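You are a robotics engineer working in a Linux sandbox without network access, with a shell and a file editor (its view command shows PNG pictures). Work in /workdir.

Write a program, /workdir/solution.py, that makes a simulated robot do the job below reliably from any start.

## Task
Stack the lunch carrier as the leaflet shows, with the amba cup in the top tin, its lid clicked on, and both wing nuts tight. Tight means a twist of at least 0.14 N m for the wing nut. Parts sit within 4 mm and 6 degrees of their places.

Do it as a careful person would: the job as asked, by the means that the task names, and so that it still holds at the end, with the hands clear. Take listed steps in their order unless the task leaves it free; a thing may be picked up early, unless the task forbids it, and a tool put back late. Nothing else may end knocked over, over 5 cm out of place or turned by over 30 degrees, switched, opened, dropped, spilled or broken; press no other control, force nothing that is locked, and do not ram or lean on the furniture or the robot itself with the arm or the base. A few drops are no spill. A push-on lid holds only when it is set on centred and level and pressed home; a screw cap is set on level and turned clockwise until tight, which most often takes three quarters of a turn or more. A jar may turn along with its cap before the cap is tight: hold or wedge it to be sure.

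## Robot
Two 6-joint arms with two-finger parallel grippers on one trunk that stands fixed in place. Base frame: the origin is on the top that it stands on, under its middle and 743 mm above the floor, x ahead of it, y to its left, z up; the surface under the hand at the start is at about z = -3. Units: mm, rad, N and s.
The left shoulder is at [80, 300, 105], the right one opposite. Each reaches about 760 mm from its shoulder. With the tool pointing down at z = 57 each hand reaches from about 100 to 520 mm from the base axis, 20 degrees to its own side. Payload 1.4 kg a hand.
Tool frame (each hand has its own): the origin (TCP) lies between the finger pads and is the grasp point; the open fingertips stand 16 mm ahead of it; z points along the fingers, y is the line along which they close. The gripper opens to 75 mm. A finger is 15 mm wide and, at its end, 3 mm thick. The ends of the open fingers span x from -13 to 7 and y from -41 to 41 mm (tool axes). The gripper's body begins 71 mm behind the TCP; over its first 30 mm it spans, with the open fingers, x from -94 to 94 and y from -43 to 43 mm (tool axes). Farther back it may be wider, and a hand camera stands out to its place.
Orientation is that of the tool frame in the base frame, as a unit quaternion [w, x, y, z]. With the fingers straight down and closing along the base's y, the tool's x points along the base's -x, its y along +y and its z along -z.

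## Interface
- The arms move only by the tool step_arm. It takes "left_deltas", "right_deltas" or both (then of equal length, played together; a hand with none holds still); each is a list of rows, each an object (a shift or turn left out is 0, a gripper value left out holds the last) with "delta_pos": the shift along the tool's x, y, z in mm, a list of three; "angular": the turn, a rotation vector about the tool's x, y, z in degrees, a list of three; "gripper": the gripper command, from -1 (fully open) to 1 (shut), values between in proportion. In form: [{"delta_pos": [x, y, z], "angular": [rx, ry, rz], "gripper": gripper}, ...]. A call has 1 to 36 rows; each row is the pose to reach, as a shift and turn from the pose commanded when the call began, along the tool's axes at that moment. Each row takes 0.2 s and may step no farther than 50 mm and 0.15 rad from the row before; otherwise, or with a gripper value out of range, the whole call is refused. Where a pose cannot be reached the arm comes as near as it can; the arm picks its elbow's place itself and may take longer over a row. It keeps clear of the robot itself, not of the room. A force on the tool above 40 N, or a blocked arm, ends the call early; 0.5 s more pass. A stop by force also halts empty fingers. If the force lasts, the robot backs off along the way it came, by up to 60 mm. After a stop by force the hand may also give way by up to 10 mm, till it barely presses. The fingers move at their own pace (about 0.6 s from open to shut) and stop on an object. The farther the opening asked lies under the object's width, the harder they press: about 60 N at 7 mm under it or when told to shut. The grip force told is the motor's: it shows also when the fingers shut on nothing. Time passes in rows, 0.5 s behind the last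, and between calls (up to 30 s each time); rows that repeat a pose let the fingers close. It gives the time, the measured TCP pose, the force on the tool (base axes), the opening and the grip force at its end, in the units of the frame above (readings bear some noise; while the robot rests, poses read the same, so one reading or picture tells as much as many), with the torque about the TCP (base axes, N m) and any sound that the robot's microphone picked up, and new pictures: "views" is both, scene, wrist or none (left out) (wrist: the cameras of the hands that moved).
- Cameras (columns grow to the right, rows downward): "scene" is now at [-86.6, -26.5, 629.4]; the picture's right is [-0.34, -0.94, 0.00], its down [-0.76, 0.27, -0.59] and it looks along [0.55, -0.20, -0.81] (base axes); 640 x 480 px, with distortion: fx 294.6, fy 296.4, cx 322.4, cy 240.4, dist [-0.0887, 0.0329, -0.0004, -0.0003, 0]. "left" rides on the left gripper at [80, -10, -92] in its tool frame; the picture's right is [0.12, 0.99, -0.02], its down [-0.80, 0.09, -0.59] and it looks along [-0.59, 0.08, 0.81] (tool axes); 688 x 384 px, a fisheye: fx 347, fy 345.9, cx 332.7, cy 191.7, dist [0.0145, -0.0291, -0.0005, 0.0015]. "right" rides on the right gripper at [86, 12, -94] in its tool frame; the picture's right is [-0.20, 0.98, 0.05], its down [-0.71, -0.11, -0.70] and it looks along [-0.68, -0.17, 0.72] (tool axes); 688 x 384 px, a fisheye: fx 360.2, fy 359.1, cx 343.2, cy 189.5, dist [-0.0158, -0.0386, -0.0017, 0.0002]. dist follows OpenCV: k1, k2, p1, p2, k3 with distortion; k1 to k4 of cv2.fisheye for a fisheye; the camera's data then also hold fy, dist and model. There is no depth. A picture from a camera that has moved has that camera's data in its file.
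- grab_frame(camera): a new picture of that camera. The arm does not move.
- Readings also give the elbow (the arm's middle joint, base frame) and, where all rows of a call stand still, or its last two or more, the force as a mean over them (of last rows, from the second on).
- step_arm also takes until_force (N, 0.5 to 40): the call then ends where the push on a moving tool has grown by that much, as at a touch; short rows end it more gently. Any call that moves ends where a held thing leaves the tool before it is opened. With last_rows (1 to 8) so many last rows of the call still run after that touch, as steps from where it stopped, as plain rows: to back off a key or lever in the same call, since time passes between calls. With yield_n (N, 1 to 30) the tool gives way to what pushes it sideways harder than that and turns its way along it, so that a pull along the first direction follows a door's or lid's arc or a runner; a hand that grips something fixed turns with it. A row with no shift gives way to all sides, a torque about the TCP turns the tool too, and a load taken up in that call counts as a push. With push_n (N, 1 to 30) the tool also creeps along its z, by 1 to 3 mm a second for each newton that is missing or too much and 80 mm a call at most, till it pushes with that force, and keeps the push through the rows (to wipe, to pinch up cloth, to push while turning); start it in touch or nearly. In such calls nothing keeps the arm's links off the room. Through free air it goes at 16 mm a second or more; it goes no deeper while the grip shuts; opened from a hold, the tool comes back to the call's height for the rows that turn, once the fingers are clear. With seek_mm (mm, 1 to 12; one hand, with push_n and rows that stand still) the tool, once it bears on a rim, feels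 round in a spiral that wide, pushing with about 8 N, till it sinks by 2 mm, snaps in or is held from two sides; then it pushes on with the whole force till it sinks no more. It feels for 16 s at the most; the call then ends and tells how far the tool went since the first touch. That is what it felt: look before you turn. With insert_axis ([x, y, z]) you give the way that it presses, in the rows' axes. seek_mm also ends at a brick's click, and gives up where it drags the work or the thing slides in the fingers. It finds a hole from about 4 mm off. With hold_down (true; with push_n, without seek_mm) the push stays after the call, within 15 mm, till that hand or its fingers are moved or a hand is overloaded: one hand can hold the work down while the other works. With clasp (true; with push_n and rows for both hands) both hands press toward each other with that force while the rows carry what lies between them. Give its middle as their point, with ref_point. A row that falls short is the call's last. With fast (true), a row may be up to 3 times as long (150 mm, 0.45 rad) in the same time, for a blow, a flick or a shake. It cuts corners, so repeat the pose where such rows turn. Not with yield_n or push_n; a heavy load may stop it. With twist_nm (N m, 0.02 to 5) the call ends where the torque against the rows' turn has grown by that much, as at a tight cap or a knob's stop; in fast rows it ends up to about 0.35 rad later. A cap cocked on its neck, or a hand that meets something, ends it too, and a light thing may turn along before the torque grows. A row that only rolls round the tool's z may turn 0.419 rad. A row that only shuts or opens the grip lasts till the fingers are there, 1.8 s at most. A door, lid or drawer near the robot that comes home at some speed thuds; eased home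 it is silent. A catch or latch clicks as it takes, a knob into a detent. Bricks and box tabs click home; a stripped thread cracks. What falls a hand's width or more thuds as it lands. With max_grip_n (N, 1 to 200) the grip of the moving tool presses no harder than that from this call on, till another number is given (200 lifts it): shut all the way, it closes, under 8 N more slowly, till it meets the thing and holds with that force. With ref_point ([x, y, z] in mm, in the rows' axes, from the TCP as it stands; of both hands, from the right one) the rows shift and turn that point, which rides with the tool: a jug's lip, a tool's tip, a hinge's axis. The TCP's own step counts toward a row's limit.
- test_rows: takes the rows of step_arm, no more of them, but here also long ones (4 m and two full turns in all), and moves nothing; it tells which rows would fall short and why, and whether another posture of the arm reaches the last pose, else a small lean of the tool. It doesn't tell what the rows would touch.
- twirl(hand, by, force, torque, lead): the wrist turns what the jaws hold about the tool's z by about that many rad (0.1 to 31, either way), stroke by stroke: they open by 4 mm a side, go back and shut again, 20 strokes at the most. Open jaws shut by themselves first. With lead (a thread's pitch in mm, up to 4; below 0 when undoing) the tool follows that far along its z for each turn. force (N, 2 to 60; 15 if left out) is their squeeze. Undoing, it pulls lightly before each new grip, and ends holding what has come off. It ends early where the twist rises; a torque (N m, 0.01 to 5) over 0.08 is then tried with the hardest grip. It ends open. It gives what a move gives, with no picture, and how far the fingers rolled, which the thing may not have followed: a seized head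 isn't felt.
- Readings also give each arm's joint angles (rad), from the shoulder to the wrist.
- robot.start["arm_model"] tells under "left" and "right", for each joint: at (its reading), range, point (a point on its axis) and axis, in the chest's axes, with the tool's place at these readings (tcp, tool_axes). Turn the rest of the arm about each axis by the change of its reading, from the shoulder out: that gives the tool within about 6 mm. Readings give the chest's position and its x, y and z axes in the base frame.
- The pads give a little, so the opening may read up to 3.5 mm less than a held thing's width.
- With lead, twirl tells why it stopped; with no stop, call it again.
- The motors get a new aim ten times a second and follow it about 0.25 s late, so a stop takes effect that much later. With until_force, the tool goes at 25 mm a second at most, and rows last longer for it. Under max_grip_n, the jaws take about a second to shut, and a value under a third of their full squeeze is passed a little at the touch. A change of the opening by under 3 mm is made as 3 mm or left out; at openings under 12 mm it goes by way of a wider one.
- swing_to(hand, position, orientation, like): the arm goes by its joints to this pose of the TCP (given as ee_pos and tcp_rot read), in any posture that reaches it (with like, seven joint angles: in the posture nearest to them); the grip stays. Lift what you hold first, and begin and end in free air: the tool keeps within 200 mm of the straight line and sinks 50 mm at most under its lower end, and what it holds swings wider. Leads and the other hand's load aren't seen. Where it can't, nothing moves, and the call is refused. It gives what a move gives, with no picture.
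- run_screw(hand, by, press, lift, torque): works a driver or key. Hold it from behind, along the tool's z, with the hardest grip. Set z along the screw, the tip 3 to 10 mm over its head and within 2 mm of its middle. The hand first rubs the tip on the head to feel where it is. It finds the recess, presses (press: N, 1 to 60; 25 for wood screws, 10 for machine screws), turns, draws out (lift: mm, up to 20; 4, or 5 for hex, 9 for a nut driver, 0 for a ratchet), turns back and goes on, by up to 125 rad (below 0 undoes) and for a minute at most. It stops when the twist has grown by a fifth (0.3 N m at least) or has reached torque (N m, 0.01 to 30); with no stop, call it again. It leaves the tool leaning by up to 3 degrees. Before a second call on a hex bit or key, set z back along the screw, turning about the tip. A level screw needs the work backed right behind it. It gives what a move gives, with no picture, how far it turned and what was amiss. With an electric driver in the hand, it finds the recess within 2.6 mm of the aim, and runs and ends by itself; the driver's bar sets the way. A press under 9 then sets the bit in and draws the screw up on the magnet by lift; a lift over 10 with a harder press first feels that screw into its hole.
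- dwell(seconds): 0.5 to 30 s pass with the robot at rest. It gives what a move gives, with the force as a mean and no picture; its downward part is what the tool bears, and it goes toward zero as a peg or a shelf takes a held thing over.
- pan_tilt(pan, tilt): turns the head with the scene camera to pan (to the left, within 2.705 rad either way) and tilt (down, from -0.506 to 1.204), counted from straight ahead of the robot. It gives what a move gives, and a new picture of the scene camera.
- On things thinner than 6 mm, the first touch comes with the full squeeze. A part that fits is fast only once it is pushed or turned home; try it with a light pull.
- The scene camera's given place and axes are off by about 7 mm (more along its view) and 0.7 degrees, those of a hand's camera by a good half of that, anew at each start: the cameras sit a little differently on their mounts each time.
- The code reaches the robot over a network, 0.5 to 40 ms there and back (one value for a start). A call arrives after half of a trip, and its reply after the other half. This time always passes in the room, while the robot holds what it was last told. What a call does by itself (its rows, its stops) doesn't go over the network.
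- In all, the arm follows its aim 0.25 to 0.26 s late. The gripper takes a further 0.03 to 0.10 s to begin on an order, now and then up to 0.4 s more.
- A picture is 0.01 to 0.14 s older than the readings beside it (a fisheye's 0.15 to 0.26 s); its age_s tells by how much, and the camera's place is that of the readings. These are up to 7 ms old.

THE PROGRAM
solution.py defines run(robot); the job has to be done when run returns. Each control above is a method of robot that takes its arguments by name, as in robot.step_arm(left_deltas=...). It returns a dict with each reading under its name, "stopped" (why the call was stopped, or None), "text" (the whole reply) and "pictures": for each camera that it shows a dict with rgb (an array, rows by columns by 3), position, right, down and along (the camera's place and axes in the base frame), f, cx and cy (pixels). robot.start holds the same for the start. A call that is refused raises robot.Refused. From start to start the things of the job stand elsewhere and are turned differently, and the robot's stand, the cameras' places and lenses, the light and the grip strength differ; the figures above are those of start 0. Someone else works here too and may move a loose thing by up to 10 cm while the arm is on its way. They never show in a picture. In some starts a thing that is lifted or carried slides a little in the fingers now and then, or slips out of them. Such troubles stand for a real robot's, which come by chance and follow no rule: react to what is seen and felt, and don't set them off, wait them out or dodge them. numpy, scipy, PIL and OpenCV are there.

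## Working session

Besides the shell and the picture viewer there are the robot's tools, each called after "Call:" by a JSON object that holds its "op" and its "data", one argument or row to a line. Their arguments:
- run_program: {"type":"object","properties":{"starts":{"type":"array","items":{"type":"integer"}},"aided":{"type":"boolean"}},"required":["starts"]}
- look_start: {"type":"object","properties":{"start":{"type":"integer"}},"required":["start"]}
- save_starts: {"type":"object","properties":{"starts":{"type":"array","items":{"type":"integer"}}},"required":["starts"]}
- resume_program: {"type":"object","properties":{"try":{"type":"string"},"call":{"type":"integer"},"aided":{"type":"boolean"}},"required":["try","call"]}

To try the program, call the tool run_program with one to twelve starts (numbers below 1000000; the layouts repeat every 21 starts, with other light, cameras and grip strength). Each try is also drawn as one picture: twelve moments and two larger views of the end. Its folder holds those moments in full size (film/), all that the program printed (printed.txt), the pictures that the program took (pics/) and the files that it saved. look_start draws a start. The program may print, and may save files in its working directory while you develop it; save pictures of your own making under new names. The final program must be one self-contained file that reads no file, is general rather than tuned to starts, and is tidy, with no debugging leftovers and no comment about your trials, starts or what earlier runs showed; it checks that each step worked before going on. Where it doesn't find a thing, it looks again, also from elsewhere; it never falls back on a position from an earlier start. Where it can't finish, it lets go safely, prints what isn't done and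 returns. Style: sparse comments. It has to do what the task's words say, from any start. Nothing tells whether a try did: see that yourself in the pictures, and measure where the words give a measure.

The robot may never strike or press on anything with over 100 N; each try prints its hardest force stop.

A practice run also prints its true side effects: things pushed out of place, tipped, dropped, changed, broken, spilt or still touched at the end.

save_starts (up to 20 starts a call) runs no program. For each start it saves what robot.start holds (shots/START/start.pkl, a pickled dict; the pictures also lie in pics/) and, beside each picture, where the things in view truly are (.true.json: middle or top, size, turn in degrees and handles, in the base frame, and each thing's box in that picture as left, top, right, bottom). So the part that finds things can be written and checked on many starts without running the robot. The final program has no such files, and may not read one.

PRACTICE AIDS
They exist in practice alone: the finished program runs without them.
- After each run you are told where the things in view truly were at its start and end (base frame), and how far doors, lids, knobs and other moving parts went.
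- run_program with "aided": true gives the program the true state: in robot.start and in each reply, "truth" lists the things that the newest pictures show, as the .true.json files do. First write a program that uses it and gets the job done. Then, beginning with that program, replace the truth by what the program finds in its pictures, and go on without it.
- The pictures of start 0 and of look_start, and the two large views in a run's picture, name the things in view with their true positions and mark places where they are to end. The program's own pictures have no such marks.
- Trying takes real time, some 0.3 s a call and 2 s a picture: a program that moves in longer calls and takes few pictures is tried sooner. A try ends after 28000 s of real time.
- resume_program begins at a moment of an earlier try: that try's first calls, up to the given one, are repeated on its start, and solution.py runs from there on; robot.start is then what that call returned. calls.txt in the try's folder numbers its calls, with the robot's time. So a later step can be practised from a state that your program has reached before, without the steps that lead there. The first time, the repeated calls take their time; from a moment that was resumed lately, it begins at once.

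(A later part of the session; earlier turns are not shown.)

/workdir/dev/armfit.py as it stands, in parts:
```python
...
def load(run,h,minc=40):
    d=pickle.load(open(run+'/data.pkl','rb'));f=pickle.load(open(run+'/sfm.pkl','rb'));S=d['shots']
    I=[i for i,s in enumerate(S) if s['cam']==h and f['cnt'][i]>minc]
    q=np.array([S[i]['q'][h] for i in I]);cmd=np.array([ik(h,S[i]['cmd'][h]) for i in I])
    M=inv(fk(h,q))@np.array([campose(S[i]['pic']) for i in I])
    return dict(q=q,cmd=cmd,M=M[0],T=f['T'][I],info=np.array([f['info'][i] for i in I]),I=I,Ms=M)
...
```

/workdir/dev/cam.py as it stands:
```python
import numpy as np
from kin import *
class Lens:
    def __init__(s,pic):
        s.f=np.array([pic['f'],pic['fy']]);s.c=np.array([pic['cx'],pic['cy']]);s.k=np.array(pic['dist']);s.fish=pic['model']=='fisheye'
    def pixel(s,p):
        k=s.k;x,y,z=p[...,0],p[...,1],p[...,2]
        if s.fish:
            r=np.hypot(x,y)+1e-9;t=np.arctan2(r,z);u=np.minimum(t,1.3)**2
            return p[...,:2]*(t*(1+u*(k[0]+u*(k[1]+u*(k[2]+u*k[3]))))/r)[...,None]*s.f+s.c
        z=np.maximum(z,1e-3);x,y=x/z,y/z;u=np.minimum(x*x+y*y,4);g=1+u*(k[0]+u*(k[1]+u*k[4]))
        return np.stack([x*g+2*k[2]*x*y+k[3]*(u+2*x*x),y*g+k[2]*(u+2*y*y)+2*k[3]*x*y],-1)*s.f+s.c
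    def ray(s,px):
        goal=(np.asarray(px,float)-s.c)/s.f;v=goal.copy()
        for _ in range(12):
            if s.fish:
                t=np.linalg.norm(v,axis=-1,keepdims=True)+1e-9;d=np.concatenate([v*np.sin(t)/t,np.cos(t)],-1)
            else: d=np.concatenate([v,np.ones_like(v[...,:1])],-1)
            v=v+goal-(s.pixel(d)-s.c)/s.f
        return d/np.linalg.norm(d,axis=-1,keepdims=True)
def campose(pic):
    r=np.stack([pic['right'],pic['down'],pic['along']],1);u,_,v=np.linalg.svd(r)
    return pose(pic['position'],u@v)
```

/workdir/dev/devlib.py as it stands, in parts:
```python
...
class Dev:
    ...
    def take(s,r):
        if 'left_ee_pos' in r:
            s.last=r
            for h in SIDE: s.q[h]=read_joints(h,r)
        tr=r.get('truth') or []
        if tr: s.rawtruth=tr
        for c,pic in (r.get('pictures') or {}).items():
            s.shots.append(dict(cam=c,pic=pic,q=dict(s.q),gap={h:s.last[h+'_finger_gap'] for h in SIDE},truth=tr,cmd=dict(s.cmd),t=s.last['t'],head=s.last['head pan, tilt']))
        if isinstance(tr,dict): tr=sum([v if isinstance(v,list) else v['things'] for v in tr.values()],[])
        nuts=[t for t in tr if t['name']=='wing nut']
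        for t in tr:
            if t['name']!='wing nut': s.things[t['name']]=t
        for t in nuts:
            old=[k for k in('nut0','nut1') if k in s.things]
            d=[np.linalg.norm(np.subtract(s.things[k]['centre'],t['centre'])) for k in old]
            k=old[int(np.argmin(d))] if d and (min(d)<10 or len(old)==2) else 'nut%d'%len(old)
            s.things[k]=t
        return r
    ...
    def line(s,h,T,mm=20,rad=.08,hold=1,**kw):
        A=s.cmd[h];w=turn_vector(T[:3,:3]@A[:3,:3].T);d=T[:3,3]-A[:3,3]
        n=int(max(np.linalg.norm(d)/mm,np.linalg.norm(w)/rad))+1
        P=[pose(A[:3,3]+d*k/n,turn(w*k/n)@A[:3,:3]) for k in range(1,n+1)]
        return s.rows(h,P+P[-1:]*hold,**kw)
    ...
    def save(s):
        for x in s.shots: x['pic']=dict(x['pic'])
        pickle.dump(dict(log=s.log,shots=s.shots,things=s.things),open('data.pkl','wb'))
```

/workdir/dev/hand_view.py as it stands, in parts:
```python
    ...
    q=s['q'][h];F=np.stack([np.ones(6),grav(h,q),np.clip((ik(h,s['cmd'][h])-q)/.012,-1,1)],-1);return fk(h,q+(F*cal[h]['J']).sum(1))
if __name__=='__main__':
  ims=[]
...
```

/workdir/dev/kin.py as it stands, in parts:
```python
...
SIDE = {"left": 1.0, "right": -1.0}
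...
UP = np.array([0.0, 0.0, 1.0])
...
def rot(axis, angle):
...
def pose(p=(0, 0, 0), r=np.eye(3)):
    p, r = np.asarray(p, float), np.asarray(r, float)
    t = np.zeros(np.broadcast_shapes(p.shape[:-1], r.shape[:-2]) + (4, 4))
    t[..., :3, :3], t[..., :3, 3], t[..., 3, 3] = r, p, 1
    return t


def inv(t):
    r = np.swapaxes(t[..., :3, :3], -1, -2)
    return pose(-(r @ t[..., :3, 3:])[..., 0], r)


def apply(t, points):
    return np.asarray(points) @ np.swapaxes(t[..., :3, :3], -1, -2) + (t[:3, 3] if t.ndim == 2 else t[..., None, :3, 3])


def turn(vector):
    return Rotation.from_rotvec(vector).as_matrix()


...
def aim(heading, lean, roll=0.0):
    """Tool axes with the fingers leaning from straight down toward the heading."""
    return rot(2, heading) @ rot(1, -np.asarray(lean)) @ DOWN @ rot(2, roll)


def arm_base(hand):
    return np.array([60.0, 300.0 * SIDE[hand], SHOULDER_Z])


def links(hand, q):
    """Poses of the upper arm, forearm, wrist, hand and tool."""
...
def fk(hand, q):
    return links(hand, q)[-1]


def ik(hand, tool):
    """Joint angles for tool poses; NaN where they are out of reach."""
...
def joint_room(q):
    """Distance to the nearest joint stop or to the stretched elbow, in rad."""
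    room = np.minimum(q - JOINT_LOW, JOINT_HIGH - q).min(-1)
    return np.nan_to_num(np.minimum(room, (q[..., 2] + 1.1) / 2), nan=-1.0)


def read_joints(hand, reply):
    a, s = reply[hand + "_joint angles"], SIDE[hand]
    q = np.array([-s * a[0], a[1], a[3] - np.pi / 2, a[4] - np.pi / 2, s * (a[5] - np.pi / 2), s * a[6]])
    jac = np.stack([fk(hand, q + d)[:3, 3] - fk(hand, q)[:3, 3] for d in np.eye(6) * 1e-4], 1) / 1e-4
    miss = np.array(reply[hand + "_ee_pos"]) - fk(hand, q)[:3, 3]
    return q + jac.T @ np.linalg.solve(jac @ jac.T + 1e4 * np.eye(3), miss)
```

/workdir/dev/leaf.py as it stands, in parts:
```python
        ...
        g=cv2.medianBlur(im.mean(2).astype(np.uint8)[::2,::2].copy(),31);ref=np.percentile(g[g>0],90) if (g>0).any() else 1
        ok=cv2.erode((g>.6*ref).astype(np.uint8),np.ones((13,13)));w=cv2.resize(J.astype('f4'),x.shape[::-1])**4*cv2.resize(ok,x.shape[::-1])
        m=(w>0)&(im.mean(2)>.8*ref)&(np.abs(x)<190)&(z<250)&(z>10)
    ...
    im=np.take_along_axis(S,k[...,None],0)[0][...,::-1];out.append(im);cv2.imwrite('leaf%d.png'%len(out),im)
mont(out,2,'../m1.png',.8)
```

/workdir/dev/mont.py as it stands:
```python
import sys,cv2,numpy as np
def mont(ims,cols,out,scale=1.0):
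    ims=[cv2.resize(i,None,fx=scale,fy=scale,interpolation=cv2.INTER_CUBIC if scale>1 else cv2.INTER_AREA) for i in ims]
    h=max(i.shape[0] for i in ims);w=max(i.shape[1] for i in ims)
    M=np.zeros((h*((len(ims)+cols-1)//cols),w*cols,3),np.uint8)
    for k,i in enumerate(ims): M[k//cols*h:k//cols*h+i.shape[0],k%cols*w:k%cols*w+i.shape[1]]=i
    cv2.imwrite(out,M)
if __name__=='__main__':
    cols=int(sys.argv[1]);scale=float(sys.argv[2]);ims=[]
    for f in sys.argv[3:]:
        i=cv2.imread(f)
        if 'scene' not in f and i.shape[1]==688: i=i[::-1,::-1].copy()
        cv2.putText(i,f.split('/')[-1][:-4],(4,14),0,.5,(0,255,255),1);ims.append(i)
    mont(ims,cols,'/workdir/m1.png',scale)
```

View /workdir/m1.png

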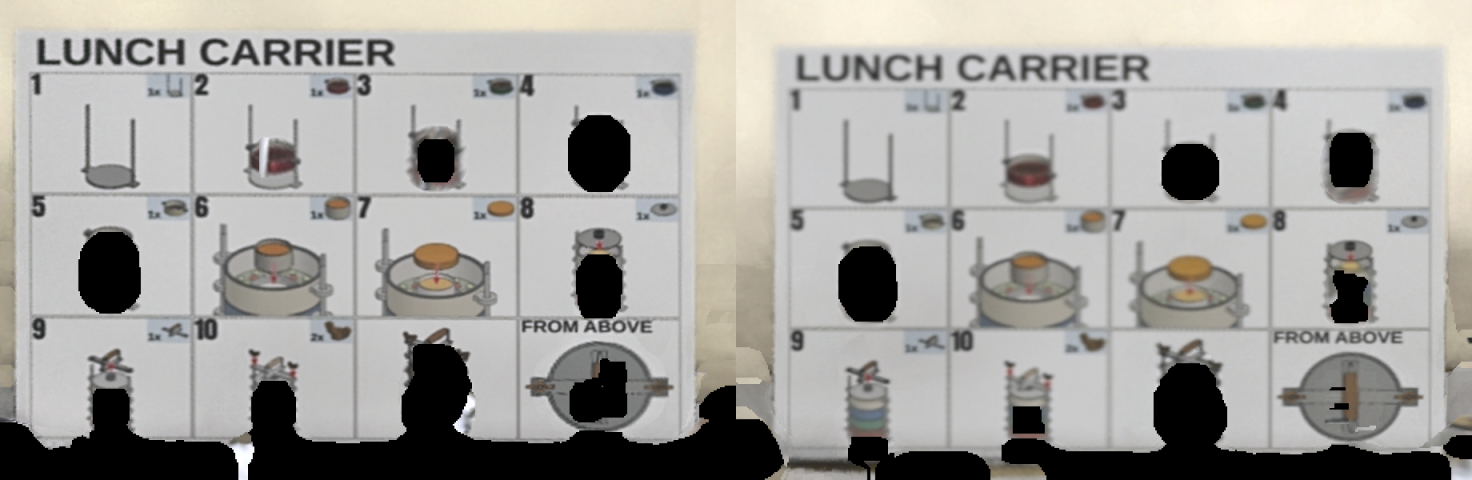

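```bash
cd /workdir/dev; sed -i 's/Wt.append(w.astype(.f2.))/Wt.append((w+.03*cv2.resize(J.astype("f4"),x.shape[::-1])**4*(g0>4)).astype("f4"))/; s/        ok=cv2.erode/        g0=im.mean(2);ok=cv2.erode/' leaf.py; python3 leaf.py > /dev/null
cat > geo.py <<'E'
"""Part models in design mm (origin: bottom centre) and a ray caster."""
import numpy as np,cv2
from kin import *
from scipy.spatial import ConvexHull
F4=np.float32
class Rev:
    def __init__(s,prof,mats,T=np.eye(4),smooth=False):
        s.p=np.array(prof,float);s.m=[mats]*(len(prof)-1) if isinstance(mats,str) else mats;s.T=T;s.Ti=inv(T)
        z=(s.p[:,1].min()+s.p[:,1].max())/2;s.c=apply(T,[0,0,z]);s.r=np.hypot(s.p[:,0],s.p[:,1]-z).max()+.01
    def hit(s,o,d):
        o=apply(s.Ti,o);d=d@s.T[:3,:3].astype(F4)
        t0=(-(d@o.astype(F4)));O=o.astype(F4)+t0[:,None]*d
        ox,oy,oz=O.T.copy();dx,dy,dz=d.T.copy();A=dx*dx+dy*dy;B=ox*dx+oy*dy;C=ox*ox+oy*oy
        best=np.full(len(d),np.inf,F4);seg=np.zeros(len(d),np.int16)
        with np.errstate(all='ignore'):
            for i,((r0,z0),(r1,z1)) in enumerate(zip(s.p.tolist(),s.p[1:].tolist())):
                if abs(z1-z0)<1e-6:
                    t=(z0-oz)/dz;rr=(ox+t*dx)**2+(oy+t*dy)**2;ok=(rr>=min(r0,r1)**2)&(rr<=max(r0,r1)**2)&(dz*(r1-r0)>0)
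                else:
                    k=(r1-r0)/(z1-z0);e=r0+k*(oz-z0);a=A-k*k*dz*dz;b=B-k*dz*e;c=C-e*e
                    t=(-b-(1 if z1>z0 else -1)*np.sqrt(b*b-a*c))/a;z=oz+t*dz;ok=(z>=min(z0,z1))&(z<=max(z0,z1))
                ok&=(t<best)&(t>-t0);best=np.where(ok,t,best);seg[ok]=i
        j=np.nonzero(best<1e9)[0];P=O[j]+best[j,None]*d[j];sg=seg[j];e=np.diff(s.p,axis=0);e/=np.linalg.norm(e,axis=1,keepdims=True)
        n=np.c_[P[:,:2]/(np.hypot(P[:,0],P[:,1])[:,None]+1e-6)*e[sg,1:],-e[sg,0]]
        return j,best[j]+t0[j],n@s.T[:3,:3].T,sg
class Hull:
    def __init__(s,pts,mat):
        s.pts=pts=np.array(pts,float);e=ConvexHull(pts).equations;s.e=e[np.unique(e.round(4),axis=0,return_index=True)[1]].astype(F4);s.m=[mat]*len(s.e)
        s.c=(pts.min(0)+pts.max(0))/2;s.r=np.linalg.norm(pts-s.c,axis=1).max()+.01
    def hit(s,o,d):
        tin=np.full(len(d),1e-3,F4);tout=np.full(len(d),np.inf,F4);f=np.full(len(d),-1,np.int16);den=s.e[:,:3]@d.T;num=-(s.e[:,:3]@o+s.e[:,3]).astype(F4)
        with np.errstate(all='ignore'):
            for i in range(len(s.e)):
                t=num[i]/den[i];ent=den[i]<0;m=ent&(t>tin);tin=np.where(m,t,tin);f[m]=i;tout=np.where(ent,tout,np.minimum(tout,t))
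        j=np.nonzero((tin<tout)&(f>=0))[0];return j,tin[j],s.e[f[j],:3],f[j]
class Ell:
    def __init__(s,c,rad,yaw,mat): s.c=np.array(c,float);s.r=max(rad);s.M=(rot(2,yaw)/np.array(rad));s.m=[mat]
    def hit(s,o,d):
        o=(o-s.c)@s.M;d=d@s.M;a=(d*d).sum(1);b=d@o;q=b*b-a*(o@o-1);j=np.nonzero(q>0)[0];t=(-b[j]-np.sqrt(q[j]))/a[j];n=(o+t[:,None]*d[j])@s.M.T
        return j,t,n/np.linalg.norm(n,axis=1,keepdims=True),np.zeros(len(j),int)
def box(lo,hi,mat,T=np.eye(4)): return Hull(apply(T,[[x,y,z] for x in(lo[0],hi[0]) for y in(lo[1],hi[1]) for z in(lo[2],hi[2])]),mat)
def along(a,b):
    a,b=np.array(a,float),np.array(b,float);z=(b-a)/np.linalg.norm(b-a);x=np.cross(z,[.13,.7,.21]);x/=np.linalg.norm(x);return pose(a,np.stack([x,np.cross(z,x),z],1)),np.linalg.norm(b-a)
def cyl(a,b,r,mat):
    T,L=along(a,b);return Rev([(0,0),(r,0),(r,L),(0,L)],mat,T)
def ring(ri,ro,z0,z1,mat,x,ch=.01): return Rev([(ri+ch,z0),(ro,z0),(ro,z1),(ri,z1),(ri,z0+ch),(ri+ch,z0)],mat,pose([x,0,0]))
def circle(r,z,n=96,x=0):
    a=np.arange(n+1)*2*np.pi/n;return np.c_[x+r*np.cos(a),r*np.sin(a),np.full(n+1,z)]
TINS=['red','green','blue','cream']
POINTS=TINS+['ear','tip','foot','frame','knob','eye','gripend','grip','cup','cap','well','nut','wing','hub','finger','block','corner']
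CURVES=['rim','rod','plate','cuprim','capedge','board']
G=dict(ear_x=67,ear_z=31.5,rim_r=54.7,rim_z=45.6,rod_h=220.7,base_h=6,well_z=14,lid_z=4.6,eye_z=2,grip_z=43,grip_y=32,cup_r=20.2,cap_h=9.4,wing_x=12,wing_z=15)
def build(kind,rng=None,g=G):
    """-> primitives, points [(class, position, probe points, size)], curves [(class, polyline, tolerance)]"""
    J=(lambda a:rng.uniform(-a,a)) if rng is not None else (lambda a:0.);P=[];K=[];C=[];ex=g['ear_x']
    if kind in TINS:
        fz=dict(red=28,green=24,blue=27,cream=11)[kind]+J(3);ri=53+J(.3);b=43.6+J(.5);ro=56.3+J(.2);fh=3+J(.7)
        P.append(Rev([(0,0),(50.5,0),(52,fh),(55,fh),(56,fh+1),(56,b),(ro,b+.01),(ro,45.3),(55.5,46),(ri+.7,46),(ri,45.3),(ri,b+.6),(ri,fz),(0,fz)],[kind]*5+['rim']*6+['inner','food_'+kind]))
        ez=g['ear_z']+J(1.5);eh=3.5+J(.5);hr=4.5+J(.4);er=11.5+J(.3)
        for s in(1,-1):
            P+=[ring(hr,er,ez-eh,ez+eh,'steel',s*ex,abs(J(1.2))+.01),box((min(s*55,s*60),-6.5,ez-eh+.1),(max(s*55,s*60),6.5,ez+eh-.05),'steel')]
            K.append(('ear',[s*ex,0,ez],np.r_[circle(9,ez+eh,8,s*ex)[1:]],12))
        K.append((kind,[0,0,g['rim_z']],np.r_[circle(54.7,46,10)[1:],circle(48,fz+.1,8)[1:]],56));C.append(('rim',circle(g['rim_r'],g['rim_z']),2.2))
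        if kind=='cream':
            wz=g['well_z']+J(1.5);P[0]=Rev(P[0].p.tolist()[:-1]+[(25.5,fz),(25.5,wz-.7),(24.8,wz),(23.3,wz),(22,wz-3),(22,6),(0,6)],P[0].m+['steel']*5+['inner'])
            K.append(('well',[0,0,wz],circle(24.2,wz,10)[1:],25))
        if rng is not None:
            if kind=='green':
                a=rng.uniform(0,6.3)
                for i in range(8): P.append(Ell(rot(2,a)@[(i%4-1.5)*17+J(2),(i//4-.5)*36+J(4),fz+2],(7,15,7),a+J(.4),rng.choice(['dolma','dolma','carrot'])))
            for i in range(dict(red=11,cream=22,blue=9,green=0)[kind]):
                a=rng.uniform(0,6.3);r=rng.uniform(31,47) if kind=='cream' else 40*rng.random()**.5
                P.append(Ell([r*np.cos(a),r*np.sin(a),fz+1],dict(red=(4,12,4),cream=(4.2,4.2,3.5),blue=(2,3.5,2))[kind],rng.uniform(0,3),dict(red='okra',blue='raisin',cream=rng.choice(['tomato','cuke','cuke']))[kind]))
    elif kind=='frame':
        h=g['base_h'];H=g['rod_h'];r=2.8+J(.25);th=H-17.5+J(2);w=11+J(1)
        P+=[Rev([(0,0),(60,0),(60,h-.6),(59.4,h),(0,h)],'steel'),box((-78,-w,0),(78,w,h-.1),'steel')]
        for s in(1,-1):
            zs=np.linspace(h,th,6);x=pose([s*ex,0,0])
            P+=[Rev([(r,a),(r,b)],'rod',x) for a,b in zip(zs,zs[1:])]+[Rev([(r,th),(r+J(.1),H-.9),(r-.8,H),(0,H)],['thread','thread','steel'],x)]
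            K+=[('tip',[s*ex,0,H],[[s*ex,0,H-z] for z in(0,1,2.5)],4),('foot',[s*ex,0,h],[[s*ex,0,h+1],[s*ex+5,6,h],[s*ex-5,-6,h],[s*ex+5,-6,h],[s*ex-5,6,h]],8)]
            C.append(('rod',np.linspace([s*ex,0,h+3],[s*ex,0,H-2],110),4.5))
        K.append(('frame',[0,0,h],np.r_[circle(50,h,8)[1:],circle(25,h,6)[1:]],60));C.append(('plate',circle(59.7,h-.3),1.2))
    elif kind=='lid':
        z=g['lid_z'];kz=14+J(1);k0=12+J(.6);k1=13.2+J(.4)
        P+=[Rev([(0,2),(49,2),(49,0),(51,0),(52,3),(56,3),(56,z),(45,z+3),(32,z+6.2),(20,kz-1),(k0,kz),(k1,29.2),(k1-.8,30),(0,30)],['steel']*6+['dome']*4+['knob']*3)]
        K.append(('knob',[0,0,30],np.r_[circle(9,30,6)[1:],circle(44,z+3.3,8)[1:]],30));C.append(('plate',circle(56,z),1.8))
    elif kind=='handle':
        t=2*g['eye_z'];gz=g['grip_z'];gy=g['grip_y'];w=8.5+J(.6);r=2.8+J(.2);hr=4.4+J(.3);py=42+J(.7)
        P+=[box((-59,-w,0),(59,w,t),'steel'),box((-7+J(.6),-48,0),(7,48,t-.3),'steel')]
        gr=8+J(.3);P.append(Rev([(0,-gy),(gr-1.6,-gy),(gr-.4,-gy/2),(gr,0),(gr-.4,gy/2),(gr-1.6,gy),(0,gy)],'wood',pose([0,0,gz],rot(0,np.pi/2))))
        for s in(1,-1):
            P+=[ring(hr,11.5,0,t+.05,'steel',s*ex),cyl((0,s*py,t-1),(0,s*py,gz-5),r,'rod'),cyl((0,s*(py+.2),gz-6),(0,s*(py-4.5),gz-.3),r,'rod'),cyl((0,s*(py-3.5),gz-.5),(0,s*gy,gz),r,'rod')]
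            K+=[('eye',[s*ex,0,t/2],circle(9,t,8,s*ex)[1:],12),('gripend',[0,s*gy,gz],[[0,s*(gy-d),gz] for d in(0,4,8)],9)]
        K.append(('grip',[0,0,gz],[[0,y,gz] for y in np.linspace(-28,28,7)]+[[x,0,t] for x in(-50,-30,30,50)],40))
    elif kind=='cup':
        fz=21+J(1.5);P.append(Rev([(0,0),(20,0),(21,1),(21,26.6),(20.6,27),(19.3,27),(19.2,fz),(0,fz)],['cupwall']*3+['steel']*2+['cupwall','amba']))
        K.append(('cup',[0,0,27],circle(20.2,27,12)[1:],21));C.append(('cuprim',circle(g['cup_r'],27,64),1.5))
    elif kind=='cap':
        h=g['cap_h'];P.append(Rev([(0,h-2),(21.3,h-2),(22,0),(24.5,0),(24.5,h-.6),(23.9,h),(0,h)],'yellow'))
        K.append(('cap',[0,0,h],np.r_[circle(20,h,10)[1:],circle(24.5,3,6)[1:]],24));C.append(('capedge',circle(24.3,h-.2,64),1.2))
    elif kind=='nut':
        r=6.6+J(.2);h=10+J(.4);P.append(Rev([(4.2,0),(r,0),(r,h),(3,h),(3,1.3),(4.2,0)],'brass'));t=1.7+J(.2)
        o=np.array([(5.5,2.5),(11.8,4.4),(16,15.5),(15.4,17.4),(11.5,18.4),(9.2,18),(5.5,11)])+[[J(.3),J(.3)] for _ in range(7)]
        for s in(1,-1):
            P.append(Hull([[s*x,y,z] for x,z in o for y in(-t,t)],'brass'));K.append(('wing',[s*g['wing_x'],0,g['wing_z']],[[s*x,0,z] for x,z in((12,15),(9,13),(11,17),(12,9),(14.5,15))],6))
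        K+=[('nut',[0,0,8],[[0,0,5],[0,0,9],[10,0,12],[-10,0,12],[12,0,16],[-12,0,16]],16),('hub',[0,0,0],[[0,0,3],[4,0,1],[-4,0,1],[0,4,1],[0,-4,1]],7)]
    elif kind=='block':
        P.append(box((-55,-22,-11),(55,22,11),'blockwood'))
        for s in(1,-1): K.append(('block',[s*44,0,0],[[s*x,0,0] for x in(52,42,32)],24))
    return P,K,C
def finger(s,gap,rng=None):
    J=(lambda a:rng.uniform(-a,a)) if rng is not None else (lambda a:0.)
    f=lambda pts:Hull([[x,s*(y+gap/2),z] for x,y,z in pts],'dark')
    return [f([(6.7,0,15),(5.7,0,16),(-3.7,0,16),(-5,0,15),(6,2.6,15.5),(-4,2.6,15.5),(7,0,-22),(-43,0,-22),(7,8.5,-22),(-10,10,-22),(-42,6,-22)]),
            f([(7,0,-22),(-43,0,-22),(7,8.5,-22),(-10,10,-22),(-42,6,-22),(7,2,-58),(-82,2,-58),(7,23,-58),(-20,24,-58),(-82,24,-58)]),box((-84,min(s*(2+gap/2),s*(24+gap/2)),-67),(7,max(s*(2+gap/2),s*(24+gap/2)),-58),'dark')]
def hand_model(gap,M,own):
    P=finger(1,gap)+finger(-1,gap)+[box((-90,-42,-90),(-4,42,-72),'dark'),box((-4,-22+gap*0,-82),(7,42,-68),'dark'),box((-94,-14,-112),(-74,16,-90),'dark'),cyl((-44,0,-90),(-44,0,-200),29,'dark')]
    if not own: P+=[box((-13,-13,-25),(13,13,0),'dark',M),cyl((-20,0,-122),apply(M,[0,0,-16]),5.5,'dark')]
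    K=[('finger',[1,s*(gap/2+1.3),15.5],[[1,s*(gap/2+1.3),z] for z in(15,12,8)],4) for s in(1,-1)]
    return P,K,[]
def arm_model(h,q):
    L=links(h,q);b=arm_base(h);A=lambda i,p:apply(L[i],p)
    return [box(b+[-40,-100,-112],b+[40,100,-92],'dark'),cyl(b-[0,0,95],b-[0,0,45],38,'dark'),box((-35,-38,-45),(35,38,40),'dark',pose(L[0][:3,3],rot(2,q[0]))),
      box((-24,-28,35),(24,28,225),'white',L[0]),cyl(A(0,(0,-42,264)),A(0,(0,42,264)),34,'dark'),box((-30,-36,-10),(60,36,85),'dark',L[1]),box((55,-24,38),(215,24,84),'white',L[1]),
      cyl(A(1,(245,-36,60)),A(1,(245,36,60)),31,'dark'),box((15,-30,-60),(42,30,10),'dark',L[2]),cyl(A(2,(36,0,-74)),A(2,(90,0,-74)),30,'dark')],[],[]
class Thing:
    def __init__(s,name,model,T,k=1.):
        s.name=name;s.P,s.K,s.C=model;s.T=T;s.k=k;s.Ti=inv(T)
        c=np.array([p.c for p in s.P]);r=np.array([p.r for p in s.P]);s.c=((c-r[:,None]).min(0)+(c+r[:,None]).max(0))/2;s.r=(np.linalg.norm(c-s.c,axis=1)+r).max()
    def world(s,p): return apply(s.T,np.asarray(p,float)*s.k)
def cull(o,d,c,r):
    v=c-o;n=np.linalg.norm(v)
    return np.arange(len(d)) if n<=r else np.nonzero(d@(v/n).astype(F4)>np.sqrt(1-(r/n)**2))[0]
def cast(things,o,D,mats=None):
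    """-> depth, normal, thing index, material index, surface id"""
    N=len(D);Z=np.full(N,np.inf,F4);Nn=np.zeros((N,3),F4);TI=np.full(N,-1,np.int16);MI=np.zeros(N,np.int16);SI=np.zeros(N,np.int32);sid=0
    for ti,t in enumerate(things):
        a=cull(o,D,t.world(t.c),t.r*t.k)
        if not len(a): sid+=64*len(t.P);continue
        oo=apply(t.Ti,o)/t.k;R=t.T[:3,:3].astype(F4);d=D[a]@R
        for p in t.P:
            sid+=64;b=cull(oo,d,p.c,p.r)
            if not len(b): continue
            j,z,n,sg=p.hit(oo,d[b]);j=a[b[j]];z=z*t.k;m=(z<Z[j])&(z>1);j=j[m];Z[j]=z[m];TI[j]=ti
            if mats is not None:
                Nn[j]=n[m]@R.T;MI[j]=np.array([mats.setdefault(x,len(mats)) for x in p.m])[sg[m]];SI[j]=sid+sg[m]
    return Z,Nn,TI,MI,SI
def labels(things,lens,T,shape):
    """Keypoints [class, u, v, seen share, size px] and curve samples [class, u, v, seen, next-is-joined, size px]."""
    o=T[:3,3];Q=[];own=[];tol=[]
    for ti,t in enumerate(things):
        for c,p,probe,size in t.K: Q.append(t.world(probe));own+=[ti]*len(probe);tol+=[dict(gripend=12,grip=12,block=45,nut=12,hub=12,tip=4.5,finger=8,foot=5,wing=7,ear=14,eye=12,cap=30).get(c,2.5)]*len(probe)
        for c,p,tl in t.C: Q.append(t.world(p));own+=[ti]*len(p);tol+=[tl]*len(p)
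    Q=np.concatenate(Q);v=Q-o;dist=np.linalg.norm(v,axis=1);D=(v/dist[:,None]).astype(F4);Z,_,TI,_,_=cast(things,o,D)
    slant=np.clip(1/np.sqrt(np.maximum(1-D[:,2]**2,1e-3)),1,3);Ti=inv(T);pc=apply(Ti,Q);uv=lens.pixel(pc)
    front=pc[:,2]/dist>(.45 if lens.fish else .5);ins=front&(uv>-1).all(1)&(uv<shape[::-1]).all(1)
    if lens.fish: ins&=pc[:,2]/dist>np.cos(1.03)
    seen=(Z>dist-np.where(TI==own,np.array(tol)*slant,1.))&ins;K=[];C=[];i=0
    for t in things:
        for c,p,probe,size in t.K:
            n=len(probe);pp=apply(Ti,t.world(p));u=lens.pixel(pp)
            if front[i:i+n].any() and pp[2]>.4*np.linalg.norm(pp): K.append([POINTS.index(c),*u,seen[i:i+n].mean(),size*t.k*lens.f[0]/np.linalg.norm(pp)])
            i+=n
        for c,p,tl in t.C:
            n=len(p);j=np.ones(n);j[-1]=0;j[:-1]*=front[i+1:i+n];C.append(np.c_[np.full(n,CURVES.index(c)),uv[i:i+n],seen[i:i+n],j,lens.f[0]/dist[i:i+n]][front[i:i+n]]);i+=n
    return np.array(K,F4).reshape(-1,5),np.concatenate(C+[np.zeros((0,6))]).astype(F4)
E
cat > synth.py <<'E'
import os;os.environ['OPENBLAS_NUM_THREADS']='1'
import sys,pickle,time
from geo import *
from cam import *
cv2.setNumThreads(1)
r0=np.random.default_rng(0)
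def noise(n,s):
    x=np.fft.ifft2(np.fft.fft2(r0.normal(size=(n,n)))*np.exp(-(np.fft.fftfreq(n)[:,None]**2+np.fft.fftfreq(n)**2)*(2*np.pi*s)**2/2)).real;return (x/x.std()).astype(F4)
NZ=noise(512,2.5)
def look(tex,u,v):
    n=len(u);pad=-n%1000;f=lambda x:np.r_[x,np.zeros(pad)].astype(F4).reshape(-1,1000)
    o=cv2.remap(tex,f(u%tex.shape[1]),f(v%tex.shape[0]),cv2.INTER_LINEAR,borderMode=cv2.BORDER_WRAP);return o.reshape(n+pad,*tex.shape[2:])[:n]
def nz(P,s,sv=None): return look(NZ,(P[:,0]+.6*P[:,2])*8/s,(P[:,1]-.8*P[:,2])*8/(sv or s))
def grains():
    im=np.full((512,512),.25,F4)
    for _ in range(2600):
        p=r0.uniform(0,512,2);a=r0.uniform(0,3.2);d=np.array([np.cos(a),np.sin(a)])*13
        cv2.line(im,(p-d).astype(int),(p+d).astype(int),.2,9);cv2.line(im,(p-d).astype(int),(p+d).astype(int),r0.uniform(.6,1),5)
    return cv2.GaussianBlur(im,(0,0),1)
RICE=grains();HERE=os.path.dirname(os.path.abspath(__file__))
LEAF=[(cv2.imread(HERE+'/leaf1.png')[42:572,24:864,::-1].astype(F4)/255)**2.2,(cv2.imread(HERE+'/leaf2.png')[62:590,54:886,::-1].astype(F4)/255)**2.2]
SH=[pickle.load(open(f'/workdir/shots/{s}/start.pkl','rb')) for s in range(21)]
CAMS=[{c:(Lens(d['pictures'][c]),None if c=='scene' else inv(fk(c,read_joints(c,d)))@campose(d['pictures'][c])) for c in('scene','left','right')} for d in SH];del SH
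# albedo, metal, gloss
MAT=dict(red=((.33,.025,.035),0,.6),green=((.04,.17,.06),0,.6),blue=((.025,.09,.3),0,.6),cream=((.55,.5,.36),0,.6),rim=((.03,.033,.045),0,.9),inner=((.6,.6,.56),0,.4),
 food_red=((.25,.03,.02),0,.6),food_green=((.13,.06,.04),0,.9),food_blue=((.7,.66,.5),0,.1),food_cream=((.07,.13,.04),0,.2),steel=((.72,.72,.7),1,.6),dome=((.72,.72,.7),1,.6),rod=((.7,.68,.65),1,.9),thread=((.8,.8,.8),1,.5),
 dolma=((.06,.09,.03),0,.6),carrot=((.45,.17,.06),0,.5),okra=((.14,.16,.03),0,.5),raisin=((.07,.02,.02),0,.4),tomato=((.4,.03,.04),0,.5),cuke=((.25,.36,.1),0,.4),knob=((.025,.025,.028),0,.5),wood=((.36,.18,.08),0,.3),
 cupwall=((.55,.56,.55),.5,.5),amba=((.62,.22,.03),0,1.),yellow=((.9,.52,.03),0,.4),brass=((.85,.45,.1),1,.6),blockwood=((.38,.22,.08),0,.2),dark=((.045,.045,.05),0,.3),white=((.8,.8,.8),0,.3),board=((.6,.6,.58),0,.1),
 table=((.2,.1,.07),0,.3),side=((.1,.2,.15),0,.2),floor=((.5,.42,.38),0,.1),wall=((.55,.5,.38),0,0),post=((.05,.06,.08),0,.5),**{'c%d'%i:((.3,.3,.3),0,.4) for i in range(8)})
def board(w,h):
    y=.59*h;P=[Hull([[x,yy+d,z] for x in(-w/2,w/2) for yy,z in((0,0),(y,h)) for d in(0,3)],'board'),Hull([[x,yy,z] for x in(-w*.4,w*.4) for yy,z in((12,0),(y*.7+5,h*.7),(195,0))],'inner')]
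    K=[('corner',[s*w/2,yy,z],[[s*(w/2-a),yy+.59*b*u-.3,z+b*u] for a,b in((3,3),(12,3),(3,12))],30) for s in(1,-1) for yy,z,u in((0,0,1),(y,h,-1))]
    return P,K,[('board',np.linspace([-w/2,-.3,.5],[w/2,-.3,.5],100),3)]
def tilt(rng,s): return turn(rng.normal(size=3)*s*[1,1,0])
def scene(rng):
    U=rng.uniform;k=U(.91,1.04);z0=U(-10,1);cams=CAMS[rng.integers(21)];TH=[];spots=[(60,300,90),(60,-300,90),(-60,0,60)];pos={}
    bw=U(395,440);B=pose([U(480,600),U(-300,350),z0],rot(2,-np.pi/2+rng.normal()*.25));spots+=[(*apply(B,[x,90,0])[:2],115) for x in(-150,0,150)]
    cen=np.array([U(220,420),U(-250,250)]);spread=rng.choice([130,200,300])
    def spot(r):
        for i in range(500):
            p=cen+rng.normal(size=2)*(spread*(1+i/100) if pos else 10+i)*[.7,1]
            if -20<p[0]<700 and abs(p[1])<800 and all(np.hypot(p[0]-x,p[1]-y)>r+s for x,y,s in spots): break
        spots.append((*p,r));return pose([*p,z0],rot(2,U(0,6.3)))
    up=lambda z:pose([0,0,z*k]);jig=lambda s:pose(rng.normal(size=3)*s*[1,1,0])
    pos['frame']=Fr=spot(70);order=TINS+['cup','cap','lid','handle','nut0','nut1'];stage=int(rng.choice(11,p=[.3,.08,.06,.08,.07,.07,.05,.08,.09,.08,.04]))
    seat={n:Fr@up(6+43*i) for i,n in enumerate(TINS)};seat.update(cup=Fr@up(141),cap=Fr@up(160.6),lid=Fr@up(178),handle=Fr@up(208))
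    for i in(0,1): seat['nut%d'%i]=Fr@pose([(1-2*i)*67*k,0,U(212,220)*k],rot(2,U(0,6.3)))
    for n in order[:stage]: pos[n]=seat[n]@jig(.1 if 'nut' in n else .5)
    for n in order[stage:]+['block']:
        pos[n]=spot(dict(cup=24,cap=26,nut0=17,nut1=17,block=50,lid=56).get(n,66))
        if 'nut' in n:
            if rng.random()<.15 and stage<5: pos[n]=pos['cap']@pose([U(-18,18),U(-18,18),9.4*k],rot(2,U(0,6.3)))
            pos[n]=pos[n]@(up(6.5)@pose(r=rot(0,np.pi/2+(rng.random()<.3)*U(0,.45))@rot(2,(rng.random()<.3)*U(-.35,.35)))@up(-8) if rng.random()<.85 else np.eye(4) if rng.random()<.7 else up(18.4)@pose(r=rot(0,np.pi)))
        if n=='block': pos[n]=pos[n]@(up(11) if rng.random()<.5 else up(22)@pose(r=rot(0,np.pi/2)))
    # the working hand: about to grasp, or carrying
    n=order[min(stage,9)] if rng.random()<.75 else rng.choice(order[min(stage,9):]+['frame','nut1']);mode=rng.choice(['near','carry','seat'],p=[.3,.2,.5]);hands={}
    if n=='frame' or stage==10: mode='near'
    if mode=='carry': pos[n]=pose([U(150,500),U(-400,400),U(5,300)],tilt(rng,.08 if 'nut' not in n else .8)@rot(2,U(0,6.3)))
    if mode=='seat':
        lift=(220.7-31-(6+43*TINS.index(n))+rng.normal()*12+8 if rng.random()<.75 else U(0,130)) if n in TINS else abs(rng.normal())*22+(8 if 'nut' in n or n=='handle' else 0)
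        pos[n]=seat[n]@up(max(lift,0))@jig(rng.choice([.7,4]))@pose(r=tilt(rng,.05)@rot(2,rng.normal()*.04))
    for it in range(300):
        h=('left','right')[rng.integers(2)];flip=pose(r=rot(2,np.pi*rng.integers(2)));l=U(.2,1.);gap=75
        if n in TINS: Gp=flip@pose(r=rot(2,rng.normal()*.25))@pose([0,rng.choice([-1,1])*54.5*k,(46-U(-3,5))*k],aim(0,l));gap=3
        elif n=='handle':
            Gp=flip@(pose([0,U(-15,15),46*k],aim(np.pi/2,l)) if rng.random()<.6 else pose([U(25,50),0,13],aim(np.pi*rng.integers(2),l)));gap=15.5*k
        elif 'nut' in n:
            Gp=flip@(pose([0,0,15*k],aim(np.pi/2,U(.2,1.4)))@pose([U(-3,3),0,-U(7,13)]));gap=31.5*k
            if rng.random()<.25: Gp=flip@pose([U(-12,12),0,15*k],aim(0,l))@pose([0,0,-U(8,14)]);gap=3
        else: z,gap=dict(cup=(U(22,32),42),cap=(U(13,17),49),lid=(U(28,35),26),frame=(U(60,230),6))[n];gap*=k;Gp=pose(r=rot(2,U(0,6.3)))@pose([0,0,z*k],aim(0,U(0,.8)))
        Tl=pos[n]@Gp
        if mode=='near' or rng.random()<.1: Tl=pose(UP*abs(rng.normal())*rng.choice([8,40,80])+rng.normal(size=3)*[6,6,1])@Tl;gap=min(75,gap+U(8,50))
        q=ik(h,Tl)
        if joint_room(q)>0 and apply(Tl,[95,0,-95])[2]>z0+12: hands[h]=(q,gap);break
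    focus=apply(pos[n],[0,0,dict(frame=U(0,220)).get(n,35 if n in TINS else 10)])
    if n in TINS+['handle'] and rng.random()<.5: focus=apply(pos[n],[rng.choice([-60,60]),0,25])
    work=list(hands)
    for h in SIDE:
        if h in hands: continue
        hands[h]=(ik(h,pose([300,400*SIDE[h],240],aim(.3*SIDE[h],.6))),75)
        for it in range(400):
            R=aim(np.arctan2(*(focus-arm_base(h))[1::-1])+rng.normal()*.5,U(-.1,1.2),U(-1.8,1.8));M=cams[h][1];a=R@M[:3,:3]@(rng.normal(size=3)*[.25,.12,0]+[0,-.22,1])
            Tl=pose(focus-a/np.linalg.norm(a)*U(120,260+it)-R@M[:3,3],R);q=ik(h,Tl);tips=apply(Tl,[[0,0,16],[90,0,-95],[-44,0,-100]])
            if joint_room(q)>0 and tips[:,2].min()>z0+25 and np.linalg.norm(tips-focus,axis=1).min()>45 and (tips[:,2].min()>230 or np.linalg.norm(tips[:,:2]-Fr[:2,3],axis=1).min()>70): hands[h]=(q,rng.choice([75,75,0,U(0,75)]));break
    cam='scene' if rng.random()<.25 else rng.choice(['left','right']);lens,M=cams[cam]
    if cam=='scene':
        pan=np.arctan2(focus[1],focus[0]+80)+rng.normal()*.4;T=pose([-85,0,625],rot(2,pan)@rot(1,U(.7,1.2))@np.array([[0,0,1],[-1,0,0],[0,-1,0.]]))
        if rng.random()<.6:
            for h in SIDE: hands[h]=(np.nan_to_num(ik(h,pose([U(200,380),U(250,520)*SIDE[h],U(110,150)],aim(0,.2))),nan=-.3),75)
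    else: T=fk(cam,hands[cam][0])@M
    for nn,Tn in pos.items(): TH.append(Thing(nn,build(nn.rstrip('01'),rng),Tn,k))
    for h,(q,gap) in hands.items(): TH+=[Thing('hand',hand_model(gap,cams[h][1],h==cam),fk(h,q)),Thing('arm',arm_model(h,q),np.eye(4))]
    TH.append(Thing('board',board(bw,bw*.632),B));TH[-1].w=bw
    TH.append(Thing('post',([cyl((-62,0,0),(-62,0,25),48,'post'),cyl((-62,0,25),(-62,0,55),34,'dark'),cyl((-62,0,0),(-110,0,540),17,'post')],[],[]),np.eye(4)))
    W=pose([U(250,330),cen[1]*.6,z0],rot(2,rng.normal()*.25));TH.append(Thing('table',([box((-U(400,480),-U(720,850),-35),(U(430,520),U(720,850),0),'table')],[],[]),W))
    for s in(1,-1):
        P=[box((-350,-300,-30),(350,300,0),'side')]
        for i in range(14):
            p=np.array([U(-300,300),U(-250,250),0]);e=np.exp(rng.normal(size=3)*.7)*18;m=rng.choice(['c%d'%rng.integers(8),'c%d'%rng.integers(8),'steel','brass','blockwood','inner'])
            P.append(box(-e*[1,1,0],e,m,pose(p,rot(2,U(0,3)))) if rng.random()<.5 else cyl(p,p+[0,0,e[2]*2],e[0]*.6,m))
        TH.append(Thing('side',(P,[],[]),W@pose([U(0,300),s*U(1150,1350),U(-50,50)],rot(2,rng.normal()*.2))))
    return TH,lens,T,z0,W
def render(rng,TH,lens,T,z0,W):
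    U=rng.uniform;H,Wd=(384,688) if lens.fish else (480,640);mats={n:i for i,n in enumerate(MAT)};o=T[:3,3]
    if not hasattr(lens,'grid'): lens.grid=lens.ray(np.stack(np.meshgrid(np.arange(0,Wd+8,8.),np.arange(0,H+8,8.)),-1)).astype(F4)
    def rays(u,v):
        d=look(np.pad(lens.grid,((1,1),(1,1),(0,0)),mode='reflect',reflect_type='odd'),u*0+u/8+1,v/8+1) if False else None
        x=np.clip(u/8,0,lens.grid.shape[1]-1.001);y=np.clip(v/8,0,lens.grid.shape[0]-1.001);i=x.astype(int);j=y.astype(int);a=(u/8-i).astype(F4)[:,None];b=(v/8-j).astype(F4)[:,None];g=lens.grid.reshape(-1,3);n=lens.grid.shape[1];i=i+j*n
        d=(g.take(i,0)*(1-a)+g.take(i+1,0)*a)*(1-b)+(g.take(i+n,0)*(1-a)+g.take(i+n+1,0)*a)*b;return (d/np.sqrt(np.einsum('ij,ij->i',d,d))[:,None])@T[:3,:3].T.astype(F4)
    AL=np.array([m[0] for m in MAT.values()]);ME=np.array([m[1] for m in MAT.values()],F4);GL=(np.array([m[2] for m in MAT.values()])*U(.4,1.5,len(MAT))).astype(F4)
    AL=AL*np.exp(rng.normal(size=(len(AL),1))*.15+rng.normal(size=AL.shape)*np.where(AL.std(1,keepdims=True)>.04,.13,.03));M=mats
    AL[M['table']]=U(.09,.36)*np.array([1,(g:=U(.42,.8)),g*U(.12,.9)]);AL[M['side']]=U(.02,.3,3);AL[M['wall']]*=np.exp(rng.normal(size=3)*.1)
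    for i in range(8): AL[M['c%d'%i]]=U(0,1,3)**2*.8
    AL=AL.astype(F4);wall,tab=AL[M['wall']],AL[M['table']]
    lobes=[(aim(U(0,6.3),U(0,1.35))[:,2]*-1,rng.choice([4,10,30]),U(.3,3.5)) for _ in range(rng.integers(1,4))];sky=U(.15,.9);amb=U(.45,1);sun=lobes[0][0].astype(F4);sunI=U(0,.6);hz=U(.03,.25)
    def env(R,sharp):
        z=R[:,2:];a=1/(1+np.exp(-np.clip(z/hz,-20,20)));b=np.clip((z-.45)*2.5,0,1);e=(tab*.8*(1-a)+a*(wall*.65*(1-b)+b*F4(sky*.6)))*(1+sharp[:,None]*.22*look(NZ,R[:,0]*25+R[:,2]*9,R[:,1]*25)[:,None])
        for d,kk,I in lobes: e=e+(np.exp(kk*(R@d.astype(F4)-1))*F4(I))[:,None]
        return np.maximum(e,0)
    low=[(t.world(t.c),t.k*dict(cup=21,cap=24,block=35,frame=58,lid=55,handle=22).get(t.name,9 if 'nut' in t.name else 56),dict(frame=3,cap=5,lid=4,handle=14,cup=11).get(t.name,6 if 'nut' in t.name else 16)) for t in TH[:12] if t.T[2,3]<z0+25]
    ao=U(.25,.75);tw=rot(2,rng.choice([0,np.pi/2])+rng.normal()*.1).astype(F4);tp=U(25,70);tc=U(.1,.42);off=U(0,999,3).astype(F4);leaf=LEAF[rng.integers(2)];bd=[t for t in TH if t.name=='board'][0];lid=[t for t in TH if t.name=='lid'][0];wx=U(520,650);rough=U(0,.25);bump=U(0,.05);streak=U(0,.25)
    def shade(D):
        Z,N,TI,MI,SI=cast(TH,o,D,mats);j=np.nonzero(TI<0)[0];d=D[j]@W[:3,:3].astype(F4);oo=apply(inv(W),o)
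        with np.errstate(all='ignore'): t=np.maximum((np.array([wx,2200,2000])-oo).astype(F4)/d,(np.array([-2000,-2200,-740])-oo).astype(F4)/d)
        ax=t.argmin(1);Z[j]=np.clip(t.min(1),10,5000);N[j]=-np.eye(3,dtype=F4)[ax]*np.sign(d);MI[j]=np.where((ax==2)&(d[:,2]<0),M['floor'],M['wall']);SI[j]=ax
        P=o.astype(F4)+Z[:,None]*D;A=AL[MI];Q=P+off;S=lambda *n:np.nonzero(np.isin(MI,[M[x] for x in n]) if len(n)>1 else MI==M[n[0]])[0]
        j=S('table','side')
        if len(j):
            q=Q[j]@W[:3,:3].astype(F4)@tw;f=np.exp(tc*(nz(q,tp,tp*14)+.6*np.sin(q[:,0]*6.28/tp+1.2*nz(q,120,300)))+.07*nz(q,5,45)+.04*nz(q,14));x,y=P[j,0],P[j,1]
            for c,r,w in low: f*=1-ao/(1+(np.maximum(np.hypot(x-F4(c[0]),y-F4(c[1]))-F4(r),0)/w)**2)
            A[j]*=f[:,None];N[j,:2]+=bump*np.c_[nz(q,4,18),nz(q+50,8,18)]
        j=S('floor')
        if len(j): n=nz(Q[j],22);A[j]*=np.exp(-np.clip(n-.9,0,1)*3+.2*nz(Q[j],12))[:,None]*(1+.06*nz(Q[j]+77,30)[:,None]*F4([1,-1,-1]))
        j=S('wall')
        if len(j): A[j]*=np.exp(.06*nz(Q[j],130)+np.clip(nz(Q[j],2600)-1,0,.04)*35*(Z[j]>1200))[:,None]
        j=S('board')
        if len(j): p=apply(bd.Ti,P[j]);A[j]*=look(leaf,np.clip(p[:,0]/bd.w+.5,0,.998)*leaf.shape[1],np.clip(1-p[:,2]/bd.w/.632,0,.998)*leaf.shape[0])*1.6
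        j=S('food_blue')
        if len(j): A[j]*=look(RICE,Q[j,0]*4,Q[j,1]*4)[:,None]
        j=S('food_cream','dolma','okra')
        if len(j): A[j]*=np.exp(.55*nz(Q[j],6))[:,None]
        j=S('wood','blockwood','dark','white','cupwall')
        if len(j): A[j]*=np.exp(.12*nz(Q[j],9,40))[:,None]
        j=S('inner','cream','red','green','blue','cupwall')
        if len(j): q=Q[j]*F4([1,1,.15]);A[j]*=(np.exp(streak*nz(q,25)+streak*.3*nz(q,5))*np.where(MI[j]==M['inner'],.7,1))[:,None]
        j=S('dome')
        if len(j): p=apply(lid.Ti,P[j]);n=np.c_[p[:,:2]*(.0025+.1/np.hypot(p[:,0],p[:,1])[:,None]),np.ones(len(j))];N[j]=n@lid.T[:3,:3].T
        j=S('rod','thread')
        if len(j): N[j,2]+=np.where(MI[j]==M['thread'],.6*np.sin(P[j,2]*6)*np.clip(2-Z[j]/100,0,1)+.5,rough*np.sin(P[j,2]*.6+N[j,0]*2+N[j,1]*2))
        N/=np.sqrt(np.einsum('ij,ij->i',N,N))[:,None]+1e-9;cs=np.clip(-np.einsum('ij,ij->i',N,D),0,1);R=D+2*cs[:,None]*N;g=GL[MI];me=ME[MI][:,None];E=env(R,g)
        dif=(amb*(.68+.32*N[:,2])+sunI*np.maximum(N@sun,0))[:,None]*F4(.75)
        c=A*(dif*(1-me*F4(U0)) +E*me*F4(U0))+E*((1-me[:,0])*g*(.03+.5*(1-cs)**5))[:,None]
        return c,SI
    U0=U(.7,1);u,v=[x.ravel() for x in np.meshgrid(np.arange(Wd,dtype=F4),np.arange(H,dtype=F4))];D0=rays(u,v);c,SI=shade(D0);SI=SI.reshape(H,Wd)
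    e=np.zeros((H,Wd),bool);a=SI[1:]!=SI[:-1];e[1:]|=a;e[:-1]|=a;a=SI[:,1:]!=SI[:,:-1];e[:,1:]|=a;e[:,:-1]|=a;j=np.nonzero(e.ravel())[0]
    sub=np.array([[.125,.375],[-.375,.125],[-.125,-.375],[.375,-.125]],F4)*1.1
    c2,_=shade(rays((u[j]+sub[:,:1]).ravel(),(v[j]+sub[:,1:]).ravel()));c[j]=(np.minimum(c2,1.5).reshape(4,-1,3).sum(0)+np.minimum(c[j],1.5))/5
    cz=(D0@T[:3,2].astype(F4)).reshape(H,Wd,1);c=np.nan_to_num(c).reshape(H,Wd,3).astype(F4)*np.clip(cz,.1,1)**F4(U(0,1))
    if lens.fish: c*=np.clip((cz-np.cos(U(.98,1.06)))*150,0,1)
    c=c*F4(U(.07,.2)/max(c.mean(),.01))**F4(.7)
    return (255*np.clip(c,0,1)**(1/2.2)).astype(np.uint8)
def make(seed):
    rng=np.random.default_rng(seed);TH,lens,T,z0,W=scene(rng);im=render(rng,TH,lens,T,z0,W)
    return (im,*labels(TH,lens,T,im.shape[:2]))
def draw(im,K,C):
    im=im[...,::-1].copy()
    for c in C[C[:,3]>0][::2]: cv2.circle(im,c[1:3].round().astype(int),0,[(0,255,0),(255,255,0),(255,0,255)][int(c[0])%3])
    for k in K[K[:,3]>.1]:
        p=k[1:3].round().astype(int);cv2.circle(im,p,2,(0,255,255) if k[3]>.35 else (0,0,255),-1);cv2.putText(im,POINTS[int(k[0])][:5],p+3,0,.33,(255,255,255))
    return im
if __name__=='__main__':
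    if len(sys.argv)==2:
        from mont import mont
        t=time.time();o=[make(int(sys.argv[1])+i) for i in range(12)];print((time.time()-t)/12);mont([draw(*x)[:400] if i%2 else x[0][:400,:,::-1] for i,x in enumerate(o)],3,'../m1.png',.85)
    else:
        os.makedirs('/workdir/data/syn',exist_ok=True)
        for s in range(int(sys.argv[1]),int(sys.argv[2])):
            try: im,K,C=make(s)
            except Exception as e: print(s,repr(e));continue
            np.save(f'/workdir/data/syn/{s}.npy',im);pickle.dump((K,C),open(f'/workdir/data/syn/{s}.lab','wb'))
E
python3 synth.py 0
```

```text
0.26872620979944867
```

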